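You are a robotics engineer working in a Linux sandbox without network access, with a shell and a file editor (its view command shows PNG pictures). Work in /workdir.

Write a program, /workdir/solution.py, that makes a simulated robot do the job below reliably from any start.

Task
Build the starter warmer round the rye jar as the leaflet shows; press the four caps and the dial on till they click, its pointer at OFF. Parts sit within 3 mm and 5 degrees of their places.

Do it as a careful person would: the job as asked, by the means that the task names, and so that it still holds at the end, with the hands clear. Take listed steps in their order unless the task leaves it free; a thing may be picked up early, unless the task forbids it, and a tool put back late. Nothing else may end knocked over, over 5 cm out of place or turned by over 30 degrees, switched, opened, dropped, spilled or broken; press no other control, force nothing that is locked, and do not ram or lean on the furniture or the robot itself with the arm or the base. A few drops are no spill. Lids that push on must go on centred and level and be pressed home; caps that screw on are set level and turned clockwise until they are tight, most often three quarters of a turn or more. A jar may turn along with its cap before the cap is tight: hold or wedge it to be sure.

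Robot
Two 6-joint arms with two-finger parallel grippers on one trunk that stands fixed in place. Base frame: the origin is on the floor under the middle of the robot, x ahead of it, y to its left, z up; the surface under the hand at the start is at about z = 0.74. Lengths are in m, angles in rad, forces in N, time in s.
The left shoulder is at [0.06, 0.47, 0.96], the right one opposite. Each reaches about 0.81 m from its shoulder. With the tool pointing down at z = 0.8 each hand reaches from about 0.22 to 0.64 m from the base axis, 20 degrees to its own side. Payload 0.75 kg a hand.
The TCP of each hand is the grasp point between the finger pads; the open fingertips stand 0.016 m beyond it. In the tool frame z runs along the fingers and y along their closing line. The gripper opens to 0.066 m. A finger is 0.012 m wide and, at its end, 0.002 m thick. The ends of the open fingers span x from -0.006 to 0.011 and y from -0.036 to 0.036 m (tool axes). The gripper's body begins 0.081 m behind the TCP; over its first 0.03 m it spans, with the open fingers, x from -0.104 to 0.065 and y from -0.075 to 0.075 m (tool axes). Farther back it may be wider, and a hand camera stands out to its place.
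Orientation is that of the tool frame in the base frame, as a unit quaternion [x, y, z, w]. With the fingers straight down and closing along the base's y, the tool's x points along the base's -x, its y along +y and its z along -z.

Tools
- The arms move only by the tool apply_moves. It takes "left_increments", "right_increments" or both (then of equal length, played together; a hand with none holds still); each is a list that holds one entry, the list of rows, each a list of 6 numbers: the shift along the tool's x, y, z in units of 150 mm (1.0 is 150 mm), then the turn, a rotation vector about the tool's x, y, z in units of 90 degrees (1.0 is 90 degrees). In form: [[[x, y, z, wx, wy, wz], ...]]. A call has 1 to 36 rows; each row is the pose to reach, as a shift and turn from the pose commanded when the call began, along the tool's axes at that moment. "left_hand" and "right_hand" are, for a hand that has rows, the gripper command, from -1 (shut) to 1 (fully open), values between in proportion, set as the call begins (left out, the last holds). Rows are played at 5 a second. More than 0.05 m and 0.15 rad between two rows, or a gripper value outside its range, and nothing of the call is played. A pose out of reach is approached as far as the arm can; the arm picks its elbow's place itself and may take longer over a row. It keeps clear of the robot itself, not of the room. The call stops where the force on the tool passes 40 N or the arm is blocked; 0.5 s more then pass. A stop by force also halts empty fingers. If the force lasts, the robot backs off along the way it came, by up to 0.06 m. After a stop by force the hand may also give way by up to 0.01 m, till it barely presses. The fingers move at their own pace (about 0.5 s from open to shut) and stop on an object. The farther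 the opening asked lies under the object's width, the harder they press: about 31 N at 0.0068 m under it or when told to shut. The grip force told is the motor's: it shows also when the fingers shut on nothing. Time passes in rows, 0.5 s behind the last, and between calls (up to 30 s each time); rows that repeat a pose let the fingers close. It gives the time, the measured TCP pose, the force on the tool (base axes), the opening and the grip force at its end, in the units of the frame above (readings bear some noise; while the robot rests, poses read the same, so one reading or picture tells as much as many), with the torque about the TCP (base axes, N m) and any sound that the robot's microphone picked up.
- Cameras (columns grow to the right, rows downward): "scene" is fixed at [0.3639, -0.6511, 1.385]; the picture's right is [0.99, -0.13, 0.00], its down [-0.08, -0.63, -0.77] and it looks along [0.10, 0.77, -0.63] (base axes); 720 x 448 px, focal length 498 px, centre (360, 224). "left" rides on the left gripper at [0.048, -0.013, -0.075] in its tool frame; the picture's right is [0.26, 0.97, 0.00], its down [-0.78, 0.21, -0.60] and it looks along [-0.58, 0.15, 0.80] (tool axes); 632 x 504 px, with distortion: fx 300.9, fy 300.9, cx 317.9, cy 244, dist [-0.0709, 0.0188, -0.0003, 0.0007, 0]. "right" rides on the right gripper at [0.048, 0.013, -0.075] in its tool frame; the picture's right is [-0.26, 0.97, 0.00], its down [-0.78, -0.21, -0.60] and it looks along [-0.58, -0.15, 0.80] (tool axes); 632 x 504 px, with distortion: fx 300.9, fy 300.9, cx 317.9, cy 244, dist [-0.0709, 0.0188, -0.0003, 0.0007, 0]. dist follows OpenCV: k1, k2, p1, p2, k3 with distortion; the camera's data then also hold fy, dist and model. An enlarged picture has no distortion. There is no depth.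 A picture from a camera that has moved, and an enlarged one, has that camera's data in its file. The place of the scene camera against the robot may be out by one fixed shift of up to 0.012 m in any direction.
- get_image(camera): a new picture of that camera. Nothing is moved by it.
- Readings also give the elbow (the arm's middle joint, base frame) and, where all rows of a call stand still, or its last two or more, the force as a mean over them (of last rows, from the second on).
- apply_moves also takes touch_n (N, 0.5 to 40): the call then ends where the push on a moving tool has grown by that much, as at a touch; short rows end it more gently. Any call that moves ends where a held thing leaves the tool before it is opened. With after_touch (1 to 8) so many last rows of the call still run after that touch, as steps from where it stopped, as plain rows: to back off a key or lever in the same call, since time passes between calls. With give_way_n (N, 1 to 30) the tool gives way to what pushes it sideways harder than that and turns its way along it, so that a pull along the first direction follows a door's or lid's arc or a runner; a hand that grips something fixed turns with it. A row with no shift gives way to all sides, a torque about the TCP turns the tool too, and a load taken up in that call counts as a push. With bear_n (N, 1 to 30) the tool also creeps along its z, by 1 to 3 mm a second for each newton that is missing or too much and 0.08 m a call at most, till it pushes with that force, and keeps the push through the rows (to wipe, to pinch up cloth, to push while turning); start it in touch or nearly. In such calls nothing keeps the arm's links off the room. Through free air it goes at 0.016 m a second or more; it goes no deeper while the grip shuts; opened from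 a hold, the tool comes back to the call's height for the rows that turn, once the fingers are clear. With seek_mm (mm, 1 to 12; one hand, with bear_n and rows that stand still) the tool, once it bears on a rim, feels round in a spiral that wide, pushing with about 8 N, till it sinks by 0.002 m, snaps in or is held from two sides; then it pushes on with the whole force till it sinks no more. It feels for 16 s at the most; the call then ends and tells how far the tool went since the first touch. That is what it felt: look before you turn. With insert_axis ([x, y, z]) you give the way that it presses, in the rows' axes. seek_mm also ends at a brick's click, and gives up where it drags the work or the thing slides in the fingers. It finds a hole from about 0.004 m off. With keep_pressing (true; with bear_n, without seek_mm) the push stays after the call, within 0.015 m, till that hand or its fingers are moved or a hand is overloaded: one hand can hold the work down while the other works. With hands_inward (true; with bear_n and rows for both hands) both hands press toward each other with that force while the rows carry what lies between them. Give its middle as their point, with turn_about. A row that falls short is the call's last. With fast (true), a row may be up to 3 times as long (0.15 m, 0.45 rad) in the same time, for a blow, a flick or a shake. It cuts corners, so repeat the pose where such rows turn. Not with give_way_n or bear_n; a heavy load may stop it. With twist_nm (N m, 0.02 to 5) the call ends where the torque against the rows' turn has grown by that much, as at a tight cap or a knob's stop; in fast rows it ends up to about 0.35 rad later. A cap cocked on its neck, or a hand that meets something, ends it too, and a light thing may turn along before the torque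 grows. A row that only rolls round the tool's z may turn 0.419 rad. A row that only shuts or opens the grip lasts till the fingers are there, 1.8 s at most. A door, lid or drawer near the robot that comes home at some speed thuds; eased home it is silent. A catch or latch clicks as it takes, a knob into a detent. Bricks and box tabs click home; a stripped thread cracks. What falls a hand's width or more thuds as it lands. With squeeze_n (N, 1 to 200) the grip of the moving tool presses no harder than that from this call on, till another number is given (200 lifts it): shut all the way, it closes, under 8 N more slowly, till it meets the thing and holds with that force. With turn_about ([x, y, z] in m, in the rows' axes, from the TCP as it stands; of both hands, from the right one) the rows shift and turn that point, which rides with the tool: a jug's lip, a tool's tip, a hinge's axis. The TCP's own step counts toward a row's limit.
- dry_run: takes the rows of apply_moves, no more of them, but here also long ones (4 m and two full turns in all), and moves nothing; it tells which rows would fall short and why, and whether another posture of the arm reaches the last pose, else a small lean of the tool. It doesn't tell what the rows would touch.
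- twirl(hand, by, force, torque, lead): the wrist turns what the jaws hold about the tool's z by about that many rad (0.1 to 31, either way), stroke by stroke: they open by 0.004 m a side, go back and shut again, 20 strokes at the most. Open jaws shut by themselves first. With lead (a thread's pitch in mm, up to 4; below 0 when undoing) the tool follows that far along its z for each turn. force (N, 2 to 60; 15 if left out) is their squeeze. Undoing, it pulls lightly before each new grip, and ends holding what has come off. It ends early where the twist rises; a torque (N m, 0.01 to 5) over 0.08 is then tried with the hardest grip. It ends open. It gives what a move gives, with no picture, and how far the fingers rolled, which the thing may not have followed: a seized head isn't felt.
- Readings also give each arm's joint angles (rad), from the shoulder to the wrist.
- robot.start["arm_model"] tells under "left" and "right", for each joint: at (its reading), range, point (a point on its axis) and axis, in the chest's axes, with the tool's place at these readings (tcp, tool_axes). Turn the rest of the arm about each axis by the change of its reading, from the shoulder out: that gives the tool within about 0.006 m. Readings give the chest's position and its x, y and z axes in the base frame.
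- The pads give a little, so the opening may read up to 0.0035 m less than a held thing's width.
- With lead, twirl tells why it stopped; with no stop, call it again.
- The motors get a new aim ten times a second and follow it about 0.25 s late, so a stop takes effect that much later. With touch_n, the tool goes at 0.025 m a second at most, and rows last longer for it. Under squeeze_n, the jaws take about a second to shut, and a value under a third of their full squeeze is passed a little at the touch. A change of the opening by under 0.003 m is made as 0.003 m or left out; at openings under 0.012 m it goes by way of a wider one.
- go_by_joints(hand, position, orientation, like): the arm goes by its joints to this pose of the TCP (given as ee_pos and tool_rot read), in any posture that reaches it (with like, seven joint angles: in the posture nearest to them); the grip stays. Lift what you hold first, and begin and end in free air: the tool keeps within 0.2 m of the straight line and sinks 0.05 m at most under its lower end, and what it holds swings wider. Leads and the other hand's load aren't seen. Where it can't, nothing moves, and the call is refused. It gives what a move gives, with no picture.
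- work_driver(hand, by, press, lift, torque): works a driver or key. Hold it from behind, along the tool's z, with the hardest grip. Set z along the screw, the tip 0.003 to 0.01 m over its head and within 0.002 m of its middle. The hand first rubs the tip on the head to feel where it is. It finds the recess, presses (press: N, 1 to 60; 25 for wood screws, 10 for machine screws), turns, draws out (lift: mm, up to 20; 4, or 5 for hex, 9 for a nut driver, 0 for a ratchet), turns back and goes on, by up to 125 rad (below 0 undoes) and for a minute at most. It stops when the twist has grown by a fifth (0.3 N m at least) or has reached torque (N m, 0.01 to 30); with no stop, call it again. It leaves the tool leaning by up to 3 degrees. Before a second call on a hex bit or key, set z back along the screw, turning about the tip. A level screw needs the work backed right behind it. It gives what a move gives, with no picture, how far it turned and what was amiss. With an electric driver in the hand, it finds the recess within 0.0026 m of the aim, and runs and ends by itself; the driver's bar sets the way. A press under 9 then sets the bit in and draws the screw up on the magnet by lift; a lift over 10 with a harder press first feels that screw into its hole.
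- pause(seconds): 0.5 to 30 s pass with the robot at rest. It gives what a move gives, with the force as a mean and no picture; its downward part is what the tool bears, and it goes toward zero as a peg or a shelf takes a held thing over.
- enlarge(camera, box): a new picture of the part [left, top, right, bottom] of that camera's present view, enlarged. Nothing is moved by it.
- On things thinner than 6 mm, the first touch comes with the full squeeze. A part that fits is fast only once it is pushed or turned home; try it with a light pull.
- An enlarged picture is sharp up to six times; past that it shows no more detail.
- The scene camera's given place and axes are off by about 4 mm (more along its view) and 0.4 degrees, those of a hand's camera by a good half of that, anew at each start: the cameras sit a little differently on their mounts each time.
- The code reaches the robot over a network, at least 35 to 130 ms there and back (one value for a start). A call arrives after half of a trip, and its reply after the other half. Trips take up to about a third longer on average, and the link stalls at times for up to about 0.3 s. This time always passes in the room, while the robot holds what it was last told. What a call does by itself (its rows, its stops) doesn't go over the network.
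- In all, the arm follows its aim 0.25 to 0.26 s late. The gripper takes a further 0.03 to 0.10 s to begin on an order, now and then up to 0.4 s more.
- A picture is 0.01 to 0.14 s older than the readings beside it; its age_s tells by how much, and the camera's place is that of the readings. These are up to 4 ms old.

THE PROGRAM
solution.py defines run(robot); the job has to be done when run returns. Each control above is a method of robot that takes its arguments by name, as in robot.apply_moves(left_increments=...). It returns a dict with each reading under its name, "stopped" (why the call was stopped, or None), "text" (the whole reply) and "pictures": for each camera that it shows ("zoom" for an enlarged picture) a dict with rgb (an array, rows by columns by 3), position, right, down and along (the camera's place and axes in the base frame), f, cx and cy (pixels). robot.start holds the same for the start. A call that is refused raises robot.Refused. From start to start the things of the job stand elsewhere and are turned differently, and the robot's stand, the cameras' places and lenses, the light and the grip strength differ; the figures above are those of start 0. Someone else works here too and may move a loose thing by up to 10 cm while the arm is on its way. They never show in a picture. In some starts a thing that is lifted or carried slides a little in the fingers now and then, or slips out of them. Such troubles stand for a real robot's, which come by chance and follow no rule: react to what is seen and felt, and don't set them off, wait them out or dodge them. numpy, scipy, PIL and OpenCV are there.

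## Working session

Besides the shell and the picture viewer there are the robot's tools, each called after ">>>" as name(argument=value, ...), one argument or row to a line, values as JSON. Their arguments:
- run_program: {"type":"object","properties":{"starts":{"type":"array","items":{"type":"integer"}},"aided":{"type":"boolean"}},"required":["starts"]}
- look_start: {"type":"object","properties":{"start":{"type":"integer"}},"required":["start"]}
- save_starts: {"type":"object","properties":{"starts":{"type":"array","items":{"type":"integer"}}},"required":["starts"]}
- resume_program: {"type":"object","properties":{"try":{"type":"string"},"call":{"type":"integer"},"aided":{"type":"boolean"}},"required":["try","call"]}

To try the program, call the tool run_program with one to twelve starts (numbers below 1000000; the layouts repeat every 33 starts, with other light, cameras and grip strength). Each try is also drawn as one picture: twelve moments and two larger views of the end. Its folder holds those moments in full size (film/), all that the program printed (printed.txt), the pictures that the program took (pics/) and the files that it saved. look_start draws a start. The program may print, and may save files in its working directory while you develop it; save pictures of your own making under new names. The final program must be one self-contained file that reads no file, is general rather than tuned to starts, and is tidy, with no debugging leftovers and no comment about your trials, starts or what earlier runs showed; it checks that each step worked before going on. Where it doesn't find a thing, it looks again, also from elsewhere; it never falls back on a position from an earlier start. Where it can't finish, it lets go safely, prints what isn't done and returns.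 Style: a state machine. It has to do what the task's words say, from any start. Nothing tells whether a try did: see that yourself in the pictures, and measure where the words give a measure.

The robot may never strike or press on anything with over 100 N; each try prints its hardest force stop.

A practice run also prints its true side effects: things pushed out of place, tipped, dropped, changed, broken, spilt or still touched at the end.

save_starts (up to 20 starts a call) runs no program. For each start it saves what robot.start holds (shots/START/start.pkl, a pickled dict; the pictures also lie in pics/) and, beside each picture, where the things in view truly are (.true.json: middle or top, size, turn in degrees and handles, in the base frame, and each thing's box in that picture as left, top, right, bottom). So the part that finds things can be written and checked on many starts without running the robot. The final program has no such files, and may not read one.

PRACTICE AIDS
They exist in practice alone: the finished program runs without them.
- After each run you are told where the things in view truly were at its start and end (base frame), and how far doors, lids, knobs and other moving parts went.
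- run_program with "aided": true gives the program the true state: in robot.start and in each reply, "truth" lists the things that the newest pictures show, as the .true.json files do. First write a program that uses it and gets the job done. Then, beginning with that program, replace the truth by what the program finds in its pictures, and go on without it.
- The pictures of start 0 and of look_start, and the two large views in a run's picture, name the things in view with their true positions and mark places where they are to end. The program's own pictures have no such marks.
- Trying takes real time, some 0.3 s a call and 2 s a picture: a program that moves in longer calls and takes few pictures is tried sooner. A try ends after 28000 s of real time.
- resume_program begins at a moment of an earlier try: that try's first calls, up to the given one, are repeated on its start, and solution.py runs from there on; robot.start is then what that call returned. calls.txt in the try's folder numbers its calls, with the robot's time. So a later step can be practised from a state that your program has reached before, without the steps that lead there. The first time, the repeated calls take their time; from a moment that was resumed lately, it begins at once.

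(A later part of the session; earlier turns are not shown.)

```bash
cd /workdir; cat src/g_hands.py; cat src/b_arm.py
```

```text
# ---------------------------------------------------------------- handling

# Where a part is aimed, in millimetres off its seat, at each try to get it in.
TRIES = ((0, 0), (0, 0), (2, 0), (-1, 1.7), (-1, -1.7))
STANDING = (0.005, 0.005, 0.0015, 0.004, 0.004, 0.05)  # how far from its expected pose a thing on the table may show
DRAGGED = (0.005, 0.005, 0.002, 0.01, 0.01, 0.1)  # the same for the base while it is dragged
ALONG_PADS = np.array([1, 0, 1, 0, 1, 0])  # the tool's twists in which a held part can slide
JOLTED = np.array([1, 1, 3, 2, 2, 1])  # how much more play a held part has once it has borne on something
WRENCHED = (0.004, 0.0015, 0.006, 0.03, 0.2, 0.03)  # the play of a part that has tipped between the fingers
COCKED = (0.005, 0.005, 0.004, 0.2, 0.2, 0.2)  # the same for one that has tipped on its seat


def or_else(found, attempt):
    """A fit or, where that is poor, the outcome of a bolder attempt if that is very good."""
    bolder = attempt() if found.support < 0.5 else found
    return bolder if bolder.support > 0.75 else found


class Hands:
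    """Picks parts up and puts them down, each time guided by the hand's own camera."""

    def __init__(self, bench):
        self.bench = bench
        self.robot = bench.robot  # dev

    # ---- looking from close by

    def sight(self, arm, thing):
        """Measures a thing from close by; returns its pose as this posture of the arm shows it.

        Of a part in a rack, the rack tells where its foot is and its own top how it leans.
        """
        bench, carrier = self.bench, self.bench.carrier(thing)
        view = bench.picture(arm, np.vstack([solid.corners for solid in thing.bodies()]), 0.015)
        outline, guess, spread = above(thing.outline, thing.crown), thing.frame, STANDING
        if carrier is bench.base:
            spread = np.r_[STANDING[:3], thing.stray[3:5], STANDING[5]]
        elif carrier:
            slot, spread = inverse(carrier.frame) @ thing.frame, thing.stance
            rack = search(view, carrier.outline, carrier.frame, STANDING, bench.screens(carrier))
            guess = self.accept(carrier, rack) @ slot
        return self.accept(thing, search(view, outline, guess, spread, bench.screens(thing)))

    def accept(self, thing, found):
        """Takes on a fit as a thing's pose, unless too little of the thing is in view to tell."""
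        self.robot.note("sight", thing.name, untwist(inverse(thing.frame) @ found.frame) * 1e3, round(found.support, 2), found.count)
        if found.sought < 17:
            return thing.frame
        if found.support < thing.sure:
            raise Lost(thing, "is not where it was")
        thing.move(found.frame if thing in self.bench.base.riders else level(found.frame, thing.frame[2, 3]))
        return found.frame

    def sight_load(self, arm, view, jolted=False):
        """Measures how the part lies in the fingers, in which it may have slid down or, once jolted, up."""
        part, fingers = arm.load, view.fingers
        arm.check_hold()
        hold = arm.first_hold @ twist(untwist(inverse(arm.first_hold) @ arm.hold) * ALONG_PADS)
        view.fingers = [] if part.flush else fingers
        outline = joined((part.outline, inverse(hold), ()))
        attempt = partial(search, view, outline, view.tool, lift=0.012 if jolted else -0.008)
        found = or_else(attempt(part.play * JOLTED), partial(attempt, WRENCHED)) if jolted else attempt(part.play)
        view.fingers = fingers
        self.robot.note("hold", untwist(inverse(view.tool) @ found.frame) * 1e3, round(found.support, 2), found.count)
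        if found.support > 0.35:
            arm.hold = hold @ inverse(found.frame) @ view.tool
        part.frame = view.tool @ inverse(arm.hold)

    def sight_assembly(self, view, without):
        """Measures the base by all that is on it and then, at that height, by the top frame alone if that shows well.

        Returns its pose as this picture shows it.
        """
        base, seen, spread = self.bench.base, None, np.array([0.003, 0.003, 0.0015, 0.003, 0.003, 0.008])
        whole = search(view, self.bench.marks((Base, Post, Frame, Jar), without), base.frame, spread)
        if whole.count >= 25 and whole.support >= 0.3:
            seen, spread[2] = whole.frame, 0.0003
        top = search(view, self.bench.marks((Frame,), without), base.frame if seen is None else seen, spread)
        if top.count >= 35 and top.support >= 0.35:
            seen = top.frame
        if seen is None:
            self.robot.note("base unseen", round(whole.support, 2), whole.count)
            if whole.sought > 70:
                raise Lost(base, "is not where it was")
            return base.frame
        self.robot.note("base", untwist(inverse(base.frame) @ seen) * 1e3, round(whole.support, 2), whole.count, top.count)
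        base.move(level(seen, BASE_TOP))
        return seen

    # ---- taking

    def grasp(self, arm, part, hold):
        """Shuts the fingers on a part, looking at it on the way down and once more before they close."""
        self.bench.travel(arm, arm.solve(part.frame @ standing_off(type(part), hold)), part.opening())
        seen = self.sight(arm, part)
        arm.shift(seen @ standing_off(type(part), hold) @ flat(z=0.006))
        arm.shift(raised(part.gripped(seen) @ hold, 0.013), stride=0.01)
        if arm.glide(part.gripped(seen) @ hold, np.zeros(3), gate=0.007) > 0.003:
            raise Lost(part, "is in the way of the fingers")
        astray = untwist(inverse(part.gripped(self.sight(arm, part)) @ hold) @ arm.tool)
        if np.hypot(*astray[:2]) > 0.004:
            raise Setback(f"the fingers are not round the middle of the {part.name}")
        arm.grip(0)
        self.robot.note("grip", astray * 1e3, arm.opening * 1e3)
        if abs(arm.opening - part.width + 0.001) > 0.004 or arm.opening < 0.0007:
            raise Lost(part, "is not between the fingers")
        arm.load = part
        arm.hold = arm.first_hold = hold @ twist(astray * ALONG_PADS)

    def lift(self, arm, height):
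        """Takes the held part straight up, and out of what it stood in."""
        arm.shift(raised(arm.tool, height), stride=0.008)
        self.bench.lifted(arm.load)

    def let_go(self, arm):
        """Opens the fingers and draws them back till they are clear of the part."""
        part = arm.load
        clear = arm.tool @ inverse(arm.hold) @ standing_off(type(part), arm.hold)
        arm.grip(part.opening())
        arm.load = None
        arm.shift(clear, stride=0.01)

    def withdraw(self, arm):
        """Draws an empty hand back from among the things."""
        if clearance(arm.bulk(arm.joints, hand_balls(WIDEST)), self.bench.obstacles()) < 0.015:
            arm.grip(min(arm.opening + 0.008, WIDEST))
            path = [arm.drawn_in(arm.tool @ flat(z=-back)) for back in np.arange(1, 7) * 0.01]
            arm.pursue([joints for joints in path if joints is not None] or [arm.joints])

    # ---- putting

    def poise(self, arm, rim):
        """Brings the held part in line with a pose, a little above it."""
        height = max((arm.tool @ inverse(arm.hold))[2, 3] - rim[2, 3], 0.014)
        arm.shift(raised(rim, height) @ arm.hold, stride=0.005)
        arm.glide(raised(rim, 0.008) @ arm.hold, inverse(arm.hold)[:3, 3])

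    def lower(self, arm, target, rise, past=0.002):
        """Eases the held part down to a pose, the last of the way inside something; returns how far it falls short."""
        return arm.glide(raised(target, -past) @ arm.hold, inverse(arm.hold)[:3, 3], gate=rise + past + 0.001) - past

    def set_down(self, arm, target):
        """Stands the held part on the table or in its rack, and lets go."""
        part, rise = arm.load, (RACK_TOP - RACK_FLOOR) * arm.load.racked
        self.bench.travel(arm, arm.solve(raised(target, rise + HOVER) @ arm.hold))
        self.sight_load(arm, self.bench.picture(arm))
        for offset in TRIES:
            self.poise(arm, raised(target, rise))
            if self.lower(arm, target @ flat(*np.multiply(offset, MM)), rise) < 0.005:
                part.frame = level(arm.tool @ inverse(arm.hold), part.floor)
                return self.let_go(arm)
        raise Setback(f"the {part.name} does not go down")

    def put_back(self, arm, origin, rack):
        """Stands the held part where it came from or, if that fails, on a free spot."""
        part = arm.load
        try:
            self.set_down(arm, origin)
        except Setback:
            if rack or arm.load is None or not arm.has_hold():
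                raise
            self.set_down(arm, plan_unloading(self.bench, arm, [drum(0.03, 0, MM).at(origin)]))
        if rack:
            rack.riders.append(part)

    def abandon(self, arm):
        """Lowers what a hand still holds straight down till it bears on something, and lets go."""
        if arm.load:
            height = (arm.tool @ inverse(arm.hold))[2, 3] - TABLE
            path = [arm.drawn_in(raised(arm.tool, -depth)) for depth in np.linspace(0, height + 0.008, MOST_ROWS - 6)]
            path = [joints for joints in path if joints is not None] or [arm.joints]
            arm.drive(arm.aims_along(path), touching=True, touch_n=8)
            self.let_go(arm)

    def enter(self, arm, seat, target):
        """Lowers the held part into a seat that guides it, feeling round where it meets a rim; tells if it is in."""
        part, short = arm.load, self.lower(arm, target, seat.rise)
        doubtful = short > seat.slack if part.clicks else not part.sturdy
        if short > seat.slack and part.sturdy and part.racked:
            arm.grip(None)
            self.sight_load(arm, self.bench.picture(arm), jolted=True)
            short = self.lower(arm, target, seat.rise)
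            self.robot.note("again", short * 1e3)
        for width in (0.002, 0.004):
            if short > seat.slack and not arm.clicked and part.sturdy:
                arm.seek(width)
                short = (arm.tool @ inverse(arm.hold))[2, 3] - target[2, 3]
                self.robot.note("seek", untwist(inverse(target) @ arm.tool @ inverse(arm.hold)) * 1e3)
        self.robot.note("down", short * 1e3, arm.force)
        if short < seat.slack and doubtful and not arm.clicked:
            self.sight_load(arm, self.bench.picture(arm), jolted=True)
            self.robot.note("in", untwist(inverse(target) @ part.frame) * 1e3)
            upright = lean_of(part.frame) < (9 if part.clicks else 5) * DEG
            return upright and part.frame[2, 3] - target[2, 3] < seat.slack + 0.002
        return short < seat.slack or arm.clicked

    def land(self, arm, target):
        """Lowers the held part on a seat that does not guide it; tells whether it stands well there."""
        return self.lower(arm, target, 0.0, past=0.0) < 0.003 and apart(arm.tool @ inverse(arm.hold), target) < 0.0013

    def insert(self, arm, seat, place):
        """Carries the held part over its seat and puts it in, looking at both before each try."""
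        part, bench = arm.load, self.bench
        bench.travel(arm, arm.solve(raised(bench.base.frame @ place, seat.rise + HOVER) @ arm.hold))
        for count, offset in enumerate((None,) + TRIES):
            view = bench.picture(arm)
            self.sight_load(arm, view, jolted=count > 1)
            target = self.sight_assembly(view, part) @ place
            if offset:
                aim = target @ flat(*np.multiply(offset, MM))
                if self.enter(arm, seat, aim) if seat.rise else self.land(arm, target):
                    part.frame = bench.base.frame @ place
                    return
                depth = target[2, 3] + seat.rise - (arm.tool @ inverse(arm.hold))[2, 3]
                arm.shift(raised(arm.tool, 0.004 + max(depth, 0)), stride=0.008)
            self.poise(arm, raised(target, seat.rise))
        raise Setback(f"the {part.name} does not go into its place")

    def press(self, arm):
        """Presses the held part down as hard as the grip allows, unless it has clicked already, and eases off."""
        if not arm.clicked:
            arm.bear(10, 15)
        arm.grip(None)

    def push(self, arm, part):
        """Presses a part that has just been let go harder, with the shut fingertips on its top."""
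        start, heights = arm.tool, carry(arm.tool, PAD)[:, 2]
        tip = PAD[heights < heights.min() + 0.0005].mean(0)
        goal = flat(*carry(self.sight(arm, part), part.height * UP) - carry(start, tip)) @ start
        arm.grip(0)
        arm.shift(raised(goal, 0.009), stride=0.006)
        arm.glide(raised(goal, -0.003), tip, gate=0.007)
        arm.bear(10, 15, 20, 25, 30)
        arm.shift(start, stride=0.006, touching=True)
        arm.grip(part.opening())

    def misfit(self, arm, seat, sure=0.35):
        """Measures a part that has been let go; returns its shift and turn from its seat."""
        part, bench = seat.part, self.bench
        place = level(inverse(bench.base.frame) @ part.frame, seat.place[2, 3])
        base = self.sight_assembly(bench.picture(arm), part)
        view = bench.picture(arm, np.vstack([solid.corners for solid in part.bodies()]), 0.015)
        attempt = partial(search, view, above(part.outline, part.crown), screens=bench.screens(part), lift=0.008)
        found = or_else(attempt(part.turned(base @ place, [view]), part.stray), partial(attempt, base @ place, COCKED))
        error = untwist(level(inverse(base @ seat.place) @ found.frame))
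        error[3], error[5] = lean_of(found.frame), wrap(error[5], seat.period) if seat.period else 0
        self.robot.note("check", error * 1e3, round(found.support, 2), found.count)
        if found.support < sure:
            raise Lost(part, "is not in its place")
        part.frame = bench.base.frame @ inverse(base) @ found.frame
        return error

    # ---- dragging

    def drag(self, drag):
        """Slides the base, or a rack, over the table leg by leg.

        The hand turns as the base is seen to turn, and aims ahead by as much as the arm gives under its pull.
        """
        arm, thing, bench = drag.arm, drag.thing, self.bench
        self.grasp(arm, drag.handle, drag.hold)
        inward = inverse(thing.frame) @ drag.handle.frame @ drag.hold
        pivot, astray, give = flat(*carry(inward, drag.handle.pinch(drag.hold))), 0.0, np.zeros(2)
        for count, step in enumerate(drag.path + drag.path[-1:] * 2 * (thing is bench.base)):
            goal = step @ pivot @ flat(yaw=astray) @ inverse(pivot) @ inward
            if count >= len(drag.path) and apart(arm.tool, goal) < 0.004:
                break
            goal = goal if arm.line(arm.tool, flat(*give) @ goal) is None else flat(*give) @ goal
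            arm.shift(goal, stride=0.006, touching=True)
            thing.move(level(arm.tool @ inverse(inward), thing.floor))
            if thing is bench.base:
                give = 0.8 * np.clip(goal[:2, 3] - arm.tool[:2, 3], -0.02, 0.02)
                view = bench.picture(arm)
< truncated lines 276-322 >
...) for y in np.linspace(-0.069, 0.069, 11)]
    bracket = [(x, y, -0.095) for x in np.linspace(-0.098, -0.055, 4) for y in np.linspace(-0.026, 0.026, 5)]
    camera = [(x, y, z) for x, z in ((0.042, -0.074), (0.059, -0.084), (0.059, -0.1), (0.059, -0.116))
              for y in np.linspace(-0.026, 0.026, 5)]
    wrist = [(x, y, z) for z in np.linspace(-0.125, -0.225, 6) for x in (-0.025, 0.025) for y in (-0.025, 0.025)]
    return np.vstack([balls(np.vstack(fingers), 0), balls(body + bracket + camera, 0.011), balls(wrist, 0.025)])


def balls(centres, radius):
    return np.c_[centres, np.full(len(centres), radius)]


class Arm:
    """One arm: its kinematics with the encoder errors taken out, and moves that allow for its friction."""

    def __init__(self, robot, name):
        self.robot, self.name = robot, name
        self.side = side = 1 if name == "left" else -1
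        self.shoulder = np.array([0.06, 0.47 * side, 0.96])
        self.axes = np.array([[0, 0, -side], [0, 1, 0], [0, 1, 0], [0, 0, -side], [0, 1, 0], [0, 0, -side]], float)
        self.links = np.array([self.shoulder, (0, 0, 0), UPPER_ARM, (0, 0, FOREARM), (0, 0, 0), (0, 0, 0)])
        lens = [[0.2561 * side, 0.9666, 0], [-0.7757, 0.2055 * side, -0.5966], [-0.5768, 0.1528 * side, 0.8025]]
        self.drawn_mount = pose(rot(rotvec(np.transpose(lens))), (0.0478, -0.0128 * side, -0.0747))
        self.correct(np.zeros(len(ERRORS)))
        # A joint starts to move once its aim leads its reading by more than this band.
        self.band = np.array([[-1.8, -28, -4, 3 * side - 1.5, -8, -2.5], [1.8, 6, 10, 3 * side + 1.5, 0, 2.5]]) / 1000
        self.load = None  # what it holds
        self.hold = self.first_hold = None  # the tool's pose in that thing's frame, now and as it was gripped
        self.mishaps = []  # the tool's poses at which something went wrong
        self.clicked = False  # whether the last sound was of something snapping home
        self.wood = WOOD  # how this arm's camera shows the table
        self.read(robot.start)
        self.aim = self.joints  # what the joints were last told

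    def correct(self, errors):
        """Takes on estimates of the encoder offsets and of how the camera and the shoulder are seated."""
        self.errors, self.offsets = errors, errors[:6]
        self.mount = self.drawn_mount @ twist(errors[6:12])
        self.root = flat(*self.shoulder) @ twist(np.r_[errors[12:], 0]) @ flat(*-self.shoulder)

    def chain(self, joints):
        frame, frames = np.eye(4), []
        for axis, link, angle in zip(self.axes, self.links, joints):
            frame = frame @ pose(rot(axis * angle), link)
            frames.append(frame)
        return np.array(frames), frame @ flat(z=HAND)

    def forward(self, joints):
        return self.chain(joints)[1]

    def jacobian(self, joints):
        frames, tool = self.chain(joints)
        axes = np.einsum("nij,nj->ni", frames[:, :3, :3], self.axes)
        return np.r_[np.cross(axes, tool[:3, 3] - frames[:, :3, 3]).T, axes.T]

    def solve(self, tool):
        """The joint readings that put the tool truly at this pose, or None where it is out of reach."""
        tool = inverse(self.root) @ tool
        wrist = tool[:3, 3] - HAND * tool[:3, 2] - self.shoulder
        upper, crook = np.linalg.norm(UPPER_ARM), np.arctan2(UPPER_ARM[0], UPPER_ARM[2])
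        cosine = (wrist @ wrist - upper ** 2 - FOREARM ** 2) / (2 * upper * FOREARM)
        if abs(cosine) > 1:
            return None
        bend, bearing = np.arccos(cosine), np.arctan2(wrist[1], wrist[0])
        lift = np.arctan2(np.hypot(*wrist[:2]), wrist[2]) - np.arctan2(FOREARM * np.sin(bend), upper + FOREARM * cosine)
        rest = (rot([0, 0, bearing]) @ rot([0, lift + bend, 0])).T @ tool[:3, :3]
        joints = np.array([-self.side * bearing, lift - crook, bend + crook,
                           -self.side * np.arctan2(rest[1, 2], rest[0, 2]), np.arccos(np.clip(rest[2, 2], -1, 1)),
                           -self.side * np.arctan2(rest[2, 1], -rest[2, 0])]) - self.offsets
        return joints if (joints > LOWEST_JOINTS).all() and (joints < HIGHEST_JOINTS).all() else None

    def drawn_in(self, tool, most=0.3):
        """Joint readings for the nearest pose toward the shoulder that is within reach, or None."""
        inward = unit(self.shoulder[:2] - tool[:2, 3])
        for distance in np.arange(0, most, 0.004):
            joints = self.solve(flat(*inward * distance) @ tool)
            if joints is not None:
                return joints

    def bulk(self, joints, hand):
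        """Where the hand's balls, and those of the forearm, lie at these readings."""
        frames, tool = self.chain(joints + self.offsets)
        forearm = np.linspace(frames[2, :3, 3], frames[3, :3, 3], 12)
        return np.vstack([balls(carry(self.root @ tool, hand[:, :3]), hand[:, 3]),
                          balls(carry(self.root, forearm), 0.04)])

    def read(self, reply):
        """Takes in a reply. The joint angles are coarse, so the finer tool pose corrects them."""
        coarse = np.delete(reply[self.name + "_joint angles"], 2)
        tool, slope = self.forward(coarse), self.jacobian(coarse)
        turn = Rotation.from_quat(reply[self.name + "_tool_rot"]).as_matrix()
        miss = np.r_[reply[self.name + "_ee_pos"] - tool[:3, 3], rotvec(turn @ tool[:3, :3].T)]
        noise = np.diag([0.1] * 3 + [0.7] * 3) ** 2 / 0.6 ** 2
        self.joints = coarse + slope.T @ np.linalg.solve(slope @ slope.T + noise, miss)
        self.opening = reply[self.name + "_opening"]
        self.force = np.array(reply[self.name + "_wrist_force"])

    def tool_at(self, joints):
        return self.root @ self.forward(joints + self.offsets)

    @property
    def tool(self):
        return self.tool_at(self.joints)

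    def bearing(self, place):
        return np.arctan2(place[1] - self.shoulder[1], place[0] - self.shoulder[0])

    def play(self, aims, opening=None, touching=False, **options):
        """Plays rows given as joint aims. In free air, the joints that slid tell where the aim truly lies."""
        start, before = self.aim, self.joints
        origin = inverse(self.forward(start))
        units = np.array([0.15] * 3 + [np.pi / 2] * 3)
        options[self.name + "_increments"] = [[(untwist(origin @ self.forward(aim)) / units).tolist() for aim in aims]]
        if opening is not None:
            options[self.name + "_hand"] = float(np.clip(2 * opening / WIDEST - 1, -1, 1))
        reply = self.robot.apply_moves(**options)
        self.read(reply)
        for sound in re.findall(r"\b(snap|click|pop)", " ".join(re.findall("heard.*", reply["text"]))):
            self.clicked = sound != "pop"
        self.aim = self.joints if reply["stopped"] else aims[-1]
        if "out of reach" in reply["text"]:
            self.aim = self.joints + np.clip(self.aim - self.joints, *self.band)
        if not touching:
            lead = self.aim - self.joints
            last_leg = np.sign(aims[-1] - ([start] + list(aims))[-min(len(aims) + 1, 6)])
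            slid = ((self.joints - before) * last_leg > 0.01) & (not reply["stopped"])
            self.aim = self.aim + 0.6 * (np.where(slid, self.edge(last_leg), np.clip(lead, *self.band)) - lead)
        return reply

    def edge(self, way):
        """The leads at which the joints are about to move, each one way (1), the other (-1) or not at all (0)."""
        return self.band.mean(0) + way * (self.band[1] - self.band[0]) / 2

    def aims_along(self, path):
        """Joint aims that make the readings follow a path, with each joint's dead band taken up."""
        aims, previous, lead = [], self.joints, np.clip(self.aim - self.joints, *self.band)
        for joints in path:
            share = np.clip((joints - previous) / 0.001, -1, 1)
            share = np.where(abs(share) < 0.3, 0, share)
            lead = lead + abs(share) * (self.edge(np.sign(share)) - lead)
            aims.append(joints + lead)
            previous = joints
        return aims

    def fastest_rise(self, joints):
        """How far the shoulder may rise in a row: stretched far, above all with a load, it stalls when hurried."""
        reach = np.linalg.norm(self.forward(joints)[:2, 3] - self.shoulder[:2])
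        return np.interp(reach + 0.08 * bool(self.load and self.load.heavy), (0.68, 0.72, 0.78), (ROW_TURN, 0.04, 0.01))

    def drive(self, aims, rest=0, **options):
        """Plays joint aims, cut into rows and calls of lawful size; a stop ends it and is left to the caller."""
        rows, previous = [], self.aim
        for aim in aims:
            steps = np.array([self.jacobian(joints) @ (aim - previous) for joints in np.linspace(previous, aim, 4)])
            count = int(max((np.linalg.norm(steps.reshape(-1, 2, 3), axis=2) / [ROW_SHIFT, ROW_TURN]).max(),
                            (previous[1] - aim[1]) / self.fastest_rise(previous))) + 1
            rows += [previous + (aim - previous) * (k + 1) / count for k in range(count)]
            previous = aim
        rows += rows[-1:] * rest
        for first in range(0, len(rows), MOST_ROWS):
            reply = self.play(rows[first:first + MOST_ROWS], **options)
            if reply["stopped"]:
                break
        return reply

    def line(self, start, goal, stride=0.035):
        """Joint readings along a straight line between two tool poses, or None where it leaves the reach."""
        shift, turn = goal[:3, 3] - start[:3, 3], rotvec(goal[:3, :3] @ start[:3, :3].T)
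        count = int(max(np.linalg.norm(shift) / stride, np.linalg.norm(turn) / 0.12)) + 1
        path = [self.solve(pose(rot(turn * k / count) @ start[:3, :3], start[:3, 3] + shift * k / count))
                for k in range(1, count + 1)]
        if any(joints is None for joints in path) or (abs(np.diff(path, axis=0)) > 1).any():
            return None
        return path

    def shift(self, goal, stride=0.035, **options):
        """Takes the tool along a straight line."""
        path = self.line(self.tool, goal, stride)
        if path is None or abs(path[0] - self.joints).max() > 1:
            raise Setback(f"the {self.name} arm cannot reach {goal[:3, 3].round(3)}")
        self.pursue(path, **options)

    def pursue(self, path, **options):
        """Goes along a path of joint readings on which nothing should stop it."""
        stopped = self.drive(self.aims_along(path), **options)["stopped"]
        if stopped:
            raise Setback(f"the {self.name} arm was stopped: {stopped}")

    def glide(self, goal, point, gate=0.0, step=0.002):
        """Eases a point of the tool down to its goal, steering it; it lingers at the gate's height till in line.

        Returns how far it ends over the goal: it stops higher where it bears on something.
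        """
        lead = np.clip(self.aim - self.joints, *self.band)
        unloaded, behind, waits = max(self.force[2], FRICTION), 0.0, 0
        miss = carry(self.tool, point) - carry(goal, point)
        while miss[2] > 0.0005 and behind < 0.009 and self.force[2] < unloaded + TOUCH:
            inside = miss[2] < gate - 0.006
            pace = 0.5 if gate and abs(miss[2] - gate) < 0.003 else 1 + (inside and miss[2] > 0.01)
            down = min(step * pace, miss[2] + 0.0005)
            if 0 < miss[2] - gate < 2 * step and np.hypot(*miss[:2]) > 0.0007 and waits < 6:
                down, waits = 0.0003, waits + 1
            here, lower = self.solve(raised(goal, miss[2])), self.solve(raised(goal, miss[2] - down))
            if here is None or lower is None:
                raise Setback(f"the {self.name} arm cannot reach {goal[:3, 3].round(3)}")
            slope = self.jacobian(self.joints + self.offsets)
            slope = slope[:3] + np.cross(slope[3:].T, self.tool[:3, :3] @ point).T
            move = lower - here
            steering = (0.05 if inside else 0.5) * np.linalg.solve(slope[:2, [0, 4]], np.clip(-miss[:2], -0.004, 0.004))
            move[[0, 4]] += steering
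            down -= max(slope[2, [0, 4]] @ steering, 0.0)
            way = np.sign(move) * (abs(move) > 0.0004)
            taken_up = np.where(way * (self.edge(0.6 * way) - lead) > 0, self.edge(0.6 * way) - lead, 0)
            lead = lead + taken_up
            stopped = self.drive([self.aim + taken_up + move], touching=True)["stopped"]
            self.check_hold()
            before, miss = miss, carry(self.tool, point) - carry(goal, point)
            behind = np.inf if stopped else max(0.0, 0.8 * behind + down - (before[2] - miss[2]))
            self.robot.note("glide", miss * 1e3, self.force)
        return miss[2]

    def bear(self, *forces):
        """Presses straight down with each of some forces in turn, till something clicks."""
        anchor, levers = self.joints, -self.jacobian(self.joints + self.offsets)[2]
        for force in forces:
            aim = anchor + self.edge(np.clip(force * levers, -1, 1)) + force * levers / STIFFNESS
            stopped = self.drive(np.linspace(self.aim, aim, 4)[1:], touching=True)["stopped"]
            self.robot.note("bear", force, self.force, (self.tool[:3, 3] - self.tool_at(anchor)[:3, 3]) * 1e3)
            if stopped or self.clicked:
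                break

    def seek(self, width):
        """Bears down lightly and feels round till the held part sinks into its place, or is held from two sides.

        Where that ends without a stop, the aim is unknown; a further touch sets it back to the readings.
        """
        down = (-self.tool[2, :3]).tolist()
        if not self.play([self.aim], touching=True, bear_n=8, seek_mm=width / MM, insert_axis=down)["stopped"]:
            levers = -self.jacobian(self.joints + self.offsets)[2]
            self.aim = self.joints + self.edge(np.clip(8 * levers, -1, 1)) + 8 * levers / STIFFNESS
            self.play([self.aim + 8 * levers / STIFFNESS], touching=True, touch_n=1)
        self.grip(None)

    def grip(self, opening):
        """Opens or shuts the fingers, or leaves them, while the joints rest in the middle of their dead bands."""
        self.drive([self.joints + self.edge(0)], rest=3, opening=opening, touching=True)

    def has_hold(self):
        """Whether its load is still between the fingers."""
        return self.opening > max(self.load.width - 0.006, 0.0007)

    def check_hold(self):
        if self.load and not self.has_hold():
            raise Setback(f"the {self.load.name} is no longer between the fingers")

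    def looking(self, eye, target, yaw):
        """Tool pose that shows the target above the fingers, from a camera at eye that faces along yaw."""
        sight = self.mount[:3, :3] @ unit(np.array([0.0, -0.42, 1.0]))
        level, wanted = pointing_down((0, 0, 0), yaw)[:3, :3], unit(np.subtract(target, eye))
        axis = np.cross(level @ sight, wanted)
        turn = rot(unit(axis) * np.arctan2(np.linalg.norm(axis), wanted @ level @ sight)) @ level
        return pose(turn, eye - turn @ self.mount[:3, 3])
```

```bash
cd /workdir; cat runs/049_start162/printed.txt; cut -c1-220 runs/049_start162/calls.txt | head -150; ls runs/049_start162
```

```text
Setback: the dial is in the way of the fingers.
Setback: the left arm cannot reach [0.647 0.137 0.783].
Setback: the dial is in the way of the fingers.
Setback: the left arm cannot reach [0.647 0.137 0.783].
Setback: the dial is in the way of the fingers.
Setback: the left arm cannot reach [0.647 0.137 0.783].
Setback: the dial is in the way of the fingers.
Setback: the left arm cannot reach [0.647 0.137 0.783].
Setback: the dial is in the way of the fingers.
Setback: the left arm cannot reach [0.647 0.137 0.783].
Setback: the dial is in the way of the fingers.
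Setback: the left arm cannot reach [0.647 0.137 0.783].
Setback: the dial is in the way of the fingers.
Setback: the left arm cannot reach [0.647 0.137 0.783].
Setback: the dial is in the way of the fingers.
Setback: the left arm cannot reach [0.647 0.137 0.783].
Setback: the dial is in the way of the fingers.
Setback: the left arm cannot reach [0.647 0.137 0.783].
Setback: the dial is in the way of the fingers.
Setback: the left arm cannot reach [0.647 0.137 0.783].
Not done: dial, heat plate, jar, post, post, post, post, pane, pane, pane, pane, top frame, cap, cap, cap, cap, lid.
1 2.4 s apply_moves
2 4.0 s apply_moves
3 4.1 s get_image
4 7.1 s apply_moves
5 10.1 s apply_moves
6 10.2 s get_image
7 12.4 s apply_moves
8 13.8 s apply_moves
9 13.8 s get_image
10 15.5 s enlarge
11 18.3 s apply_moves
12 18.4 s get_image
13 20.1 s enlarge
14 22.9 s apply_moves
15 23.0 s enlarge
16 27.3 s apply_moves
17 27.4 s enlarge
18 32.0 s apply_moves
19 32.1 s enlarge
20 37.1 s apply_moves
21 37.1 s enlarge
22 41.1 s apply_moves
23 41.2 s enlarge
24 46.0 s apply_moves
25 46.0 s enlarge
26 50.4 s apply_moves
27 50.5 s enlarge
28 55.5 s apply_moves
29 55.5 s enlarge
30 60.6 s apply_moves
31 64.0 s apply_moves
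32 65.4 s apply_moves
33 65.5 s enlarge
34 70.3 s apply_moves
35 70.4 s enlarge
36 75.9 s apply_moves
37 76.0 s enlarge
38 82.0 s apply_moves
39 82.1 s enlarge
40 86.6 s apply_moves
41 86.7 s enlarge
42 92.4 s apply_moves
43 92.5 s enlarge
44 97.2 s apply_moves
45 97.2 s enlarge
46 102.4 s apply_moves
47 102.5 s enlarge
48 108.0 s apply_moves
49 110.8 s apply_moves
50 112.2 s apply_moves
51 112.3 s get_image
52 114.3 s apply_moves
53 114.4 s get_image
54 116.0 s apply_moves
55 116.0 s get_image
56 117.6 s apply_moves
57 117.7 s get_image
58 120.3 s apply_moves
59 120.4 s get_image
60 121.8 s apply_moves
61 125.0 s apply_moves
62 126.4 s apply_moves
63 126.5 s get_image
64 128.3 s apply_moves
65 128.3 s get_image
66 130.3 s apply_moves
67 130.4 s get_image
68 132.6 s apply_moves
69 132.7 s get_image
70 156.6 s apply_moves
71 160.2 s apply_moves
72 161.6 s apply_moves
73 161.6 s enlarge
74 163.0 s apply_moves
75 164.1 s apply_moves
76 164.9 s apply_moves
77 165.7 s apply_moves
78 166.5 s apply_moves
79 167.2 s apply_moves
80 168.0 s apply_moves
81 168.8 s apply_moves
82 169.7 s apply_moves
83 169.7 s enlarge
84 171.6 s apply_moves
85 172.7 s apply_moves
86 174.1 s apply_moves
87 175.4 s apply_moves
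88 177.0 s apply_moves
89 185.2 s apply_moves
90 186.5 s apply_moves
91 186.6 s enlarge
92 187.6 s apply_moves
93 188.8 s apply_moves
94 189.6 s apply_moves
95 190.3 s apply_moves
96 191.1 s apply_moves
97 191.9 s apply_moves
98 192.7 s apply_moves
99 193.4 s apply_moves
100 194.2 s apply_moves
101 195.0 s apply_moves
102 196.0 s apply_moves
103 196.7 s apply_moves
104 197.5 s apply_moves
105 198.9 s apply_moves
106 200.7 s apply_moves
107 207.8 s apply_moves
108 209.2 s apply_moves
109 209.3 s get_image
110 210.7 s apply_moves
111 210.7 s get_image
112 212.1 s apply_moves
113 212.2 s get_image
114 214.8 s apply_moves
115 214.9 s enlarge
116 217.8 s apply_moves
117 217.8 s enlarge
118 223.1 s apply_moves
119 223.2 s enlarge
120 231.5 s apply_moves
121 232.9 s apply_moves
122 232.9 s enlarge
123 234.2 s apply_moves
124 235.4 s apply_moves
125 236.2 s apply_moves
126 237.0 s apply_moves
127 237.7 s apply_moves
128 238.5 s apply_moves
129 239.3 s apply_moves
130 240.1 s apply_moves
131 240.8 s apply_moves
132 241.6 s apply_moves
133 242.4 s apply_moves
134 242.4 s enlarge
135 244.3 s apply_moves
136 245.2 s apply_moves
137 246.6 s apply_moves
138 248.0 s apply_moves
139 249.6 s apply_moves
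140 252.8 s apply_moves
141 252.9 s enlarge
142 254.2 s apply_moves
143 255.4 s apply_moves
144 256.2 s apply_moves
145 257.0 s apply_moves
146 257.8 s apply_moves
147 258.5 s apply_moves
148 259.3 s apply_moves
149 260.1 s apply_moves
150 260.8 s apply_moves
calls.txt
film
film.png
pics
printed.txt
solution.py
```

```bash
cd /workdir; cat tmp/v10.py; cat runs/049_start151/printed.txt; ls runs/049_start151/pics | grep png | tr '\n' ' '; echo
```

```text
exec(open('/workdir/lab.py').read())
run=sys.argv[1];ims=[]
for n in sys.argv[2:]:
    f=_g.glob(f'runs/{run}/pics/{int(n):03d}_*.png')[0];ims.append(cv2.resize(np.array(Image.open(f).convert('RGB')),(440,352),interpolation=cv2.INTER_AREA))
tile(ims,cols=4,labels=sys.argv[2:])
Setback: the base is not where it was.
Setback: the top frame is not where it was.
Setback: the top frame does not go into its place.
Setback: the top frame does not go into its place.
Setback: the cap has not clicked.
The warmer is built.
000_left.png 000_right.png 000_scene.png 003_right.png 007_left.png 011_left.png 013_zoom.png 016_zoom.png 019_zoom.png 022_zoom.png 024_zoom.png 027_zoom.png 029_zoom.png 032_zoom.png 038_zoom.png 041_zoom.png 044_zoom.png 047_zoom.png 049_zoom.png 052_zoom.png 055_zoom.png 060_left.png 063_left.png 065_left.png 067_left.png 070_left.png 074_right.png 077_right.png 079_right.png 081_right.png 087_zoom.png 1004_zoom.png 1008_right.png 1014_right.png 1031_right.png 103_zoom.png 1050_right.png 1072_right.png 1095_right.png 1123_right.png 1147_zoom.png 1165_zoom.png 116_zoom.png 1170_right.png 1180_right.png 1196_right.png 1206_right.png 1218_right.png 1238_right.png 1260_right.png 1283_right.png 1306_zoom.png 1318_zoom.png 1322_right.png 1329_right.png 132_zoom.png 1351_right.png 1354_right.png 1355_zoom.png 1358_zoom.png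 1376_zoom.png 1380_right.png 1387_right.png 1411_zoom.png 1425_zoom.png 1429_right.png 1434_right.png 1453_zoom.png 145_zoom.png 1467_zoom.png 1471_right.png 1483_right.png 1506_right.png 1507_zoom.png 1508_zoom.png 1526_zoom.png 1540_zoom.png 1549_zoom.png 1564_zoom.png 1568_right.png 1576_right.png 1593_zoom.png 1609_zoom.png 1614_right.png 1621_right.png 162_zoom.png 1630_right.png 1631_zoom.png 166_right.png 189_zoom.png 204_zoom.png 207_right.png 209_right.png 212_right.png 218_zoom.png 221_zoom.png 223_zoom.png 225_zoom.png 230_zoom.png 232_zoom.png 234_zoom.png 237_zoom.png 242_zoom.png 256_zoom.png 260_left.png 281_zoom.png 292_zoom.png 296_left.png 298_left.png 319_left.png 326_left.png 327_zoom.png 328_zoom.png 349_left.png 350_zoom.png 353_zoom.png 367_zoom.png 371_left.png 375_left.png 387_left.png 388_zoom.png 392_zoom.png 405_zoom.png 409_right.png 415_right.png 424_right.png 425_zoom.png 430_zoom.png 444_zoom.png 448_left.png 457_left.png 485_left.png 486_zoom.png 488_zoom.png 505_zoom.png 509_left.png 517_left.png 537_left.png 538_zoom.png 540_zoom.png 553_zoom.png 558_left.png 562_left.png 574_left.png 588_left.png 589_zoom.png 591_zoom.png 606_zoom.png 610_left.png 621_left.png 640_left.png 641_zoom.png 644_zoom.png 655_zoom.png 659_left.png 669_left.png 704_left.png 707_left.png 708_zoom.png 710_zoom.png 723_zoom.png 728_left.png 740_left.png 784_left.png 787_left.png 788_zoom.png 790_zoom.png 801_zoom.png 805_left.png 812_left.png 848_left.png 851_left.png 852_zoom.png 854_zoom.png 864_zoom.png 868_left.png 880_left.png 916_left.png 919_left.png 920_zoom.png 924_zoom.png 943_zoom.png 947_right.png 949_right.png 975_left.png 979_zoom.png 982_right.png 984_right.png 986_right.png 989_zoom.png 
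```

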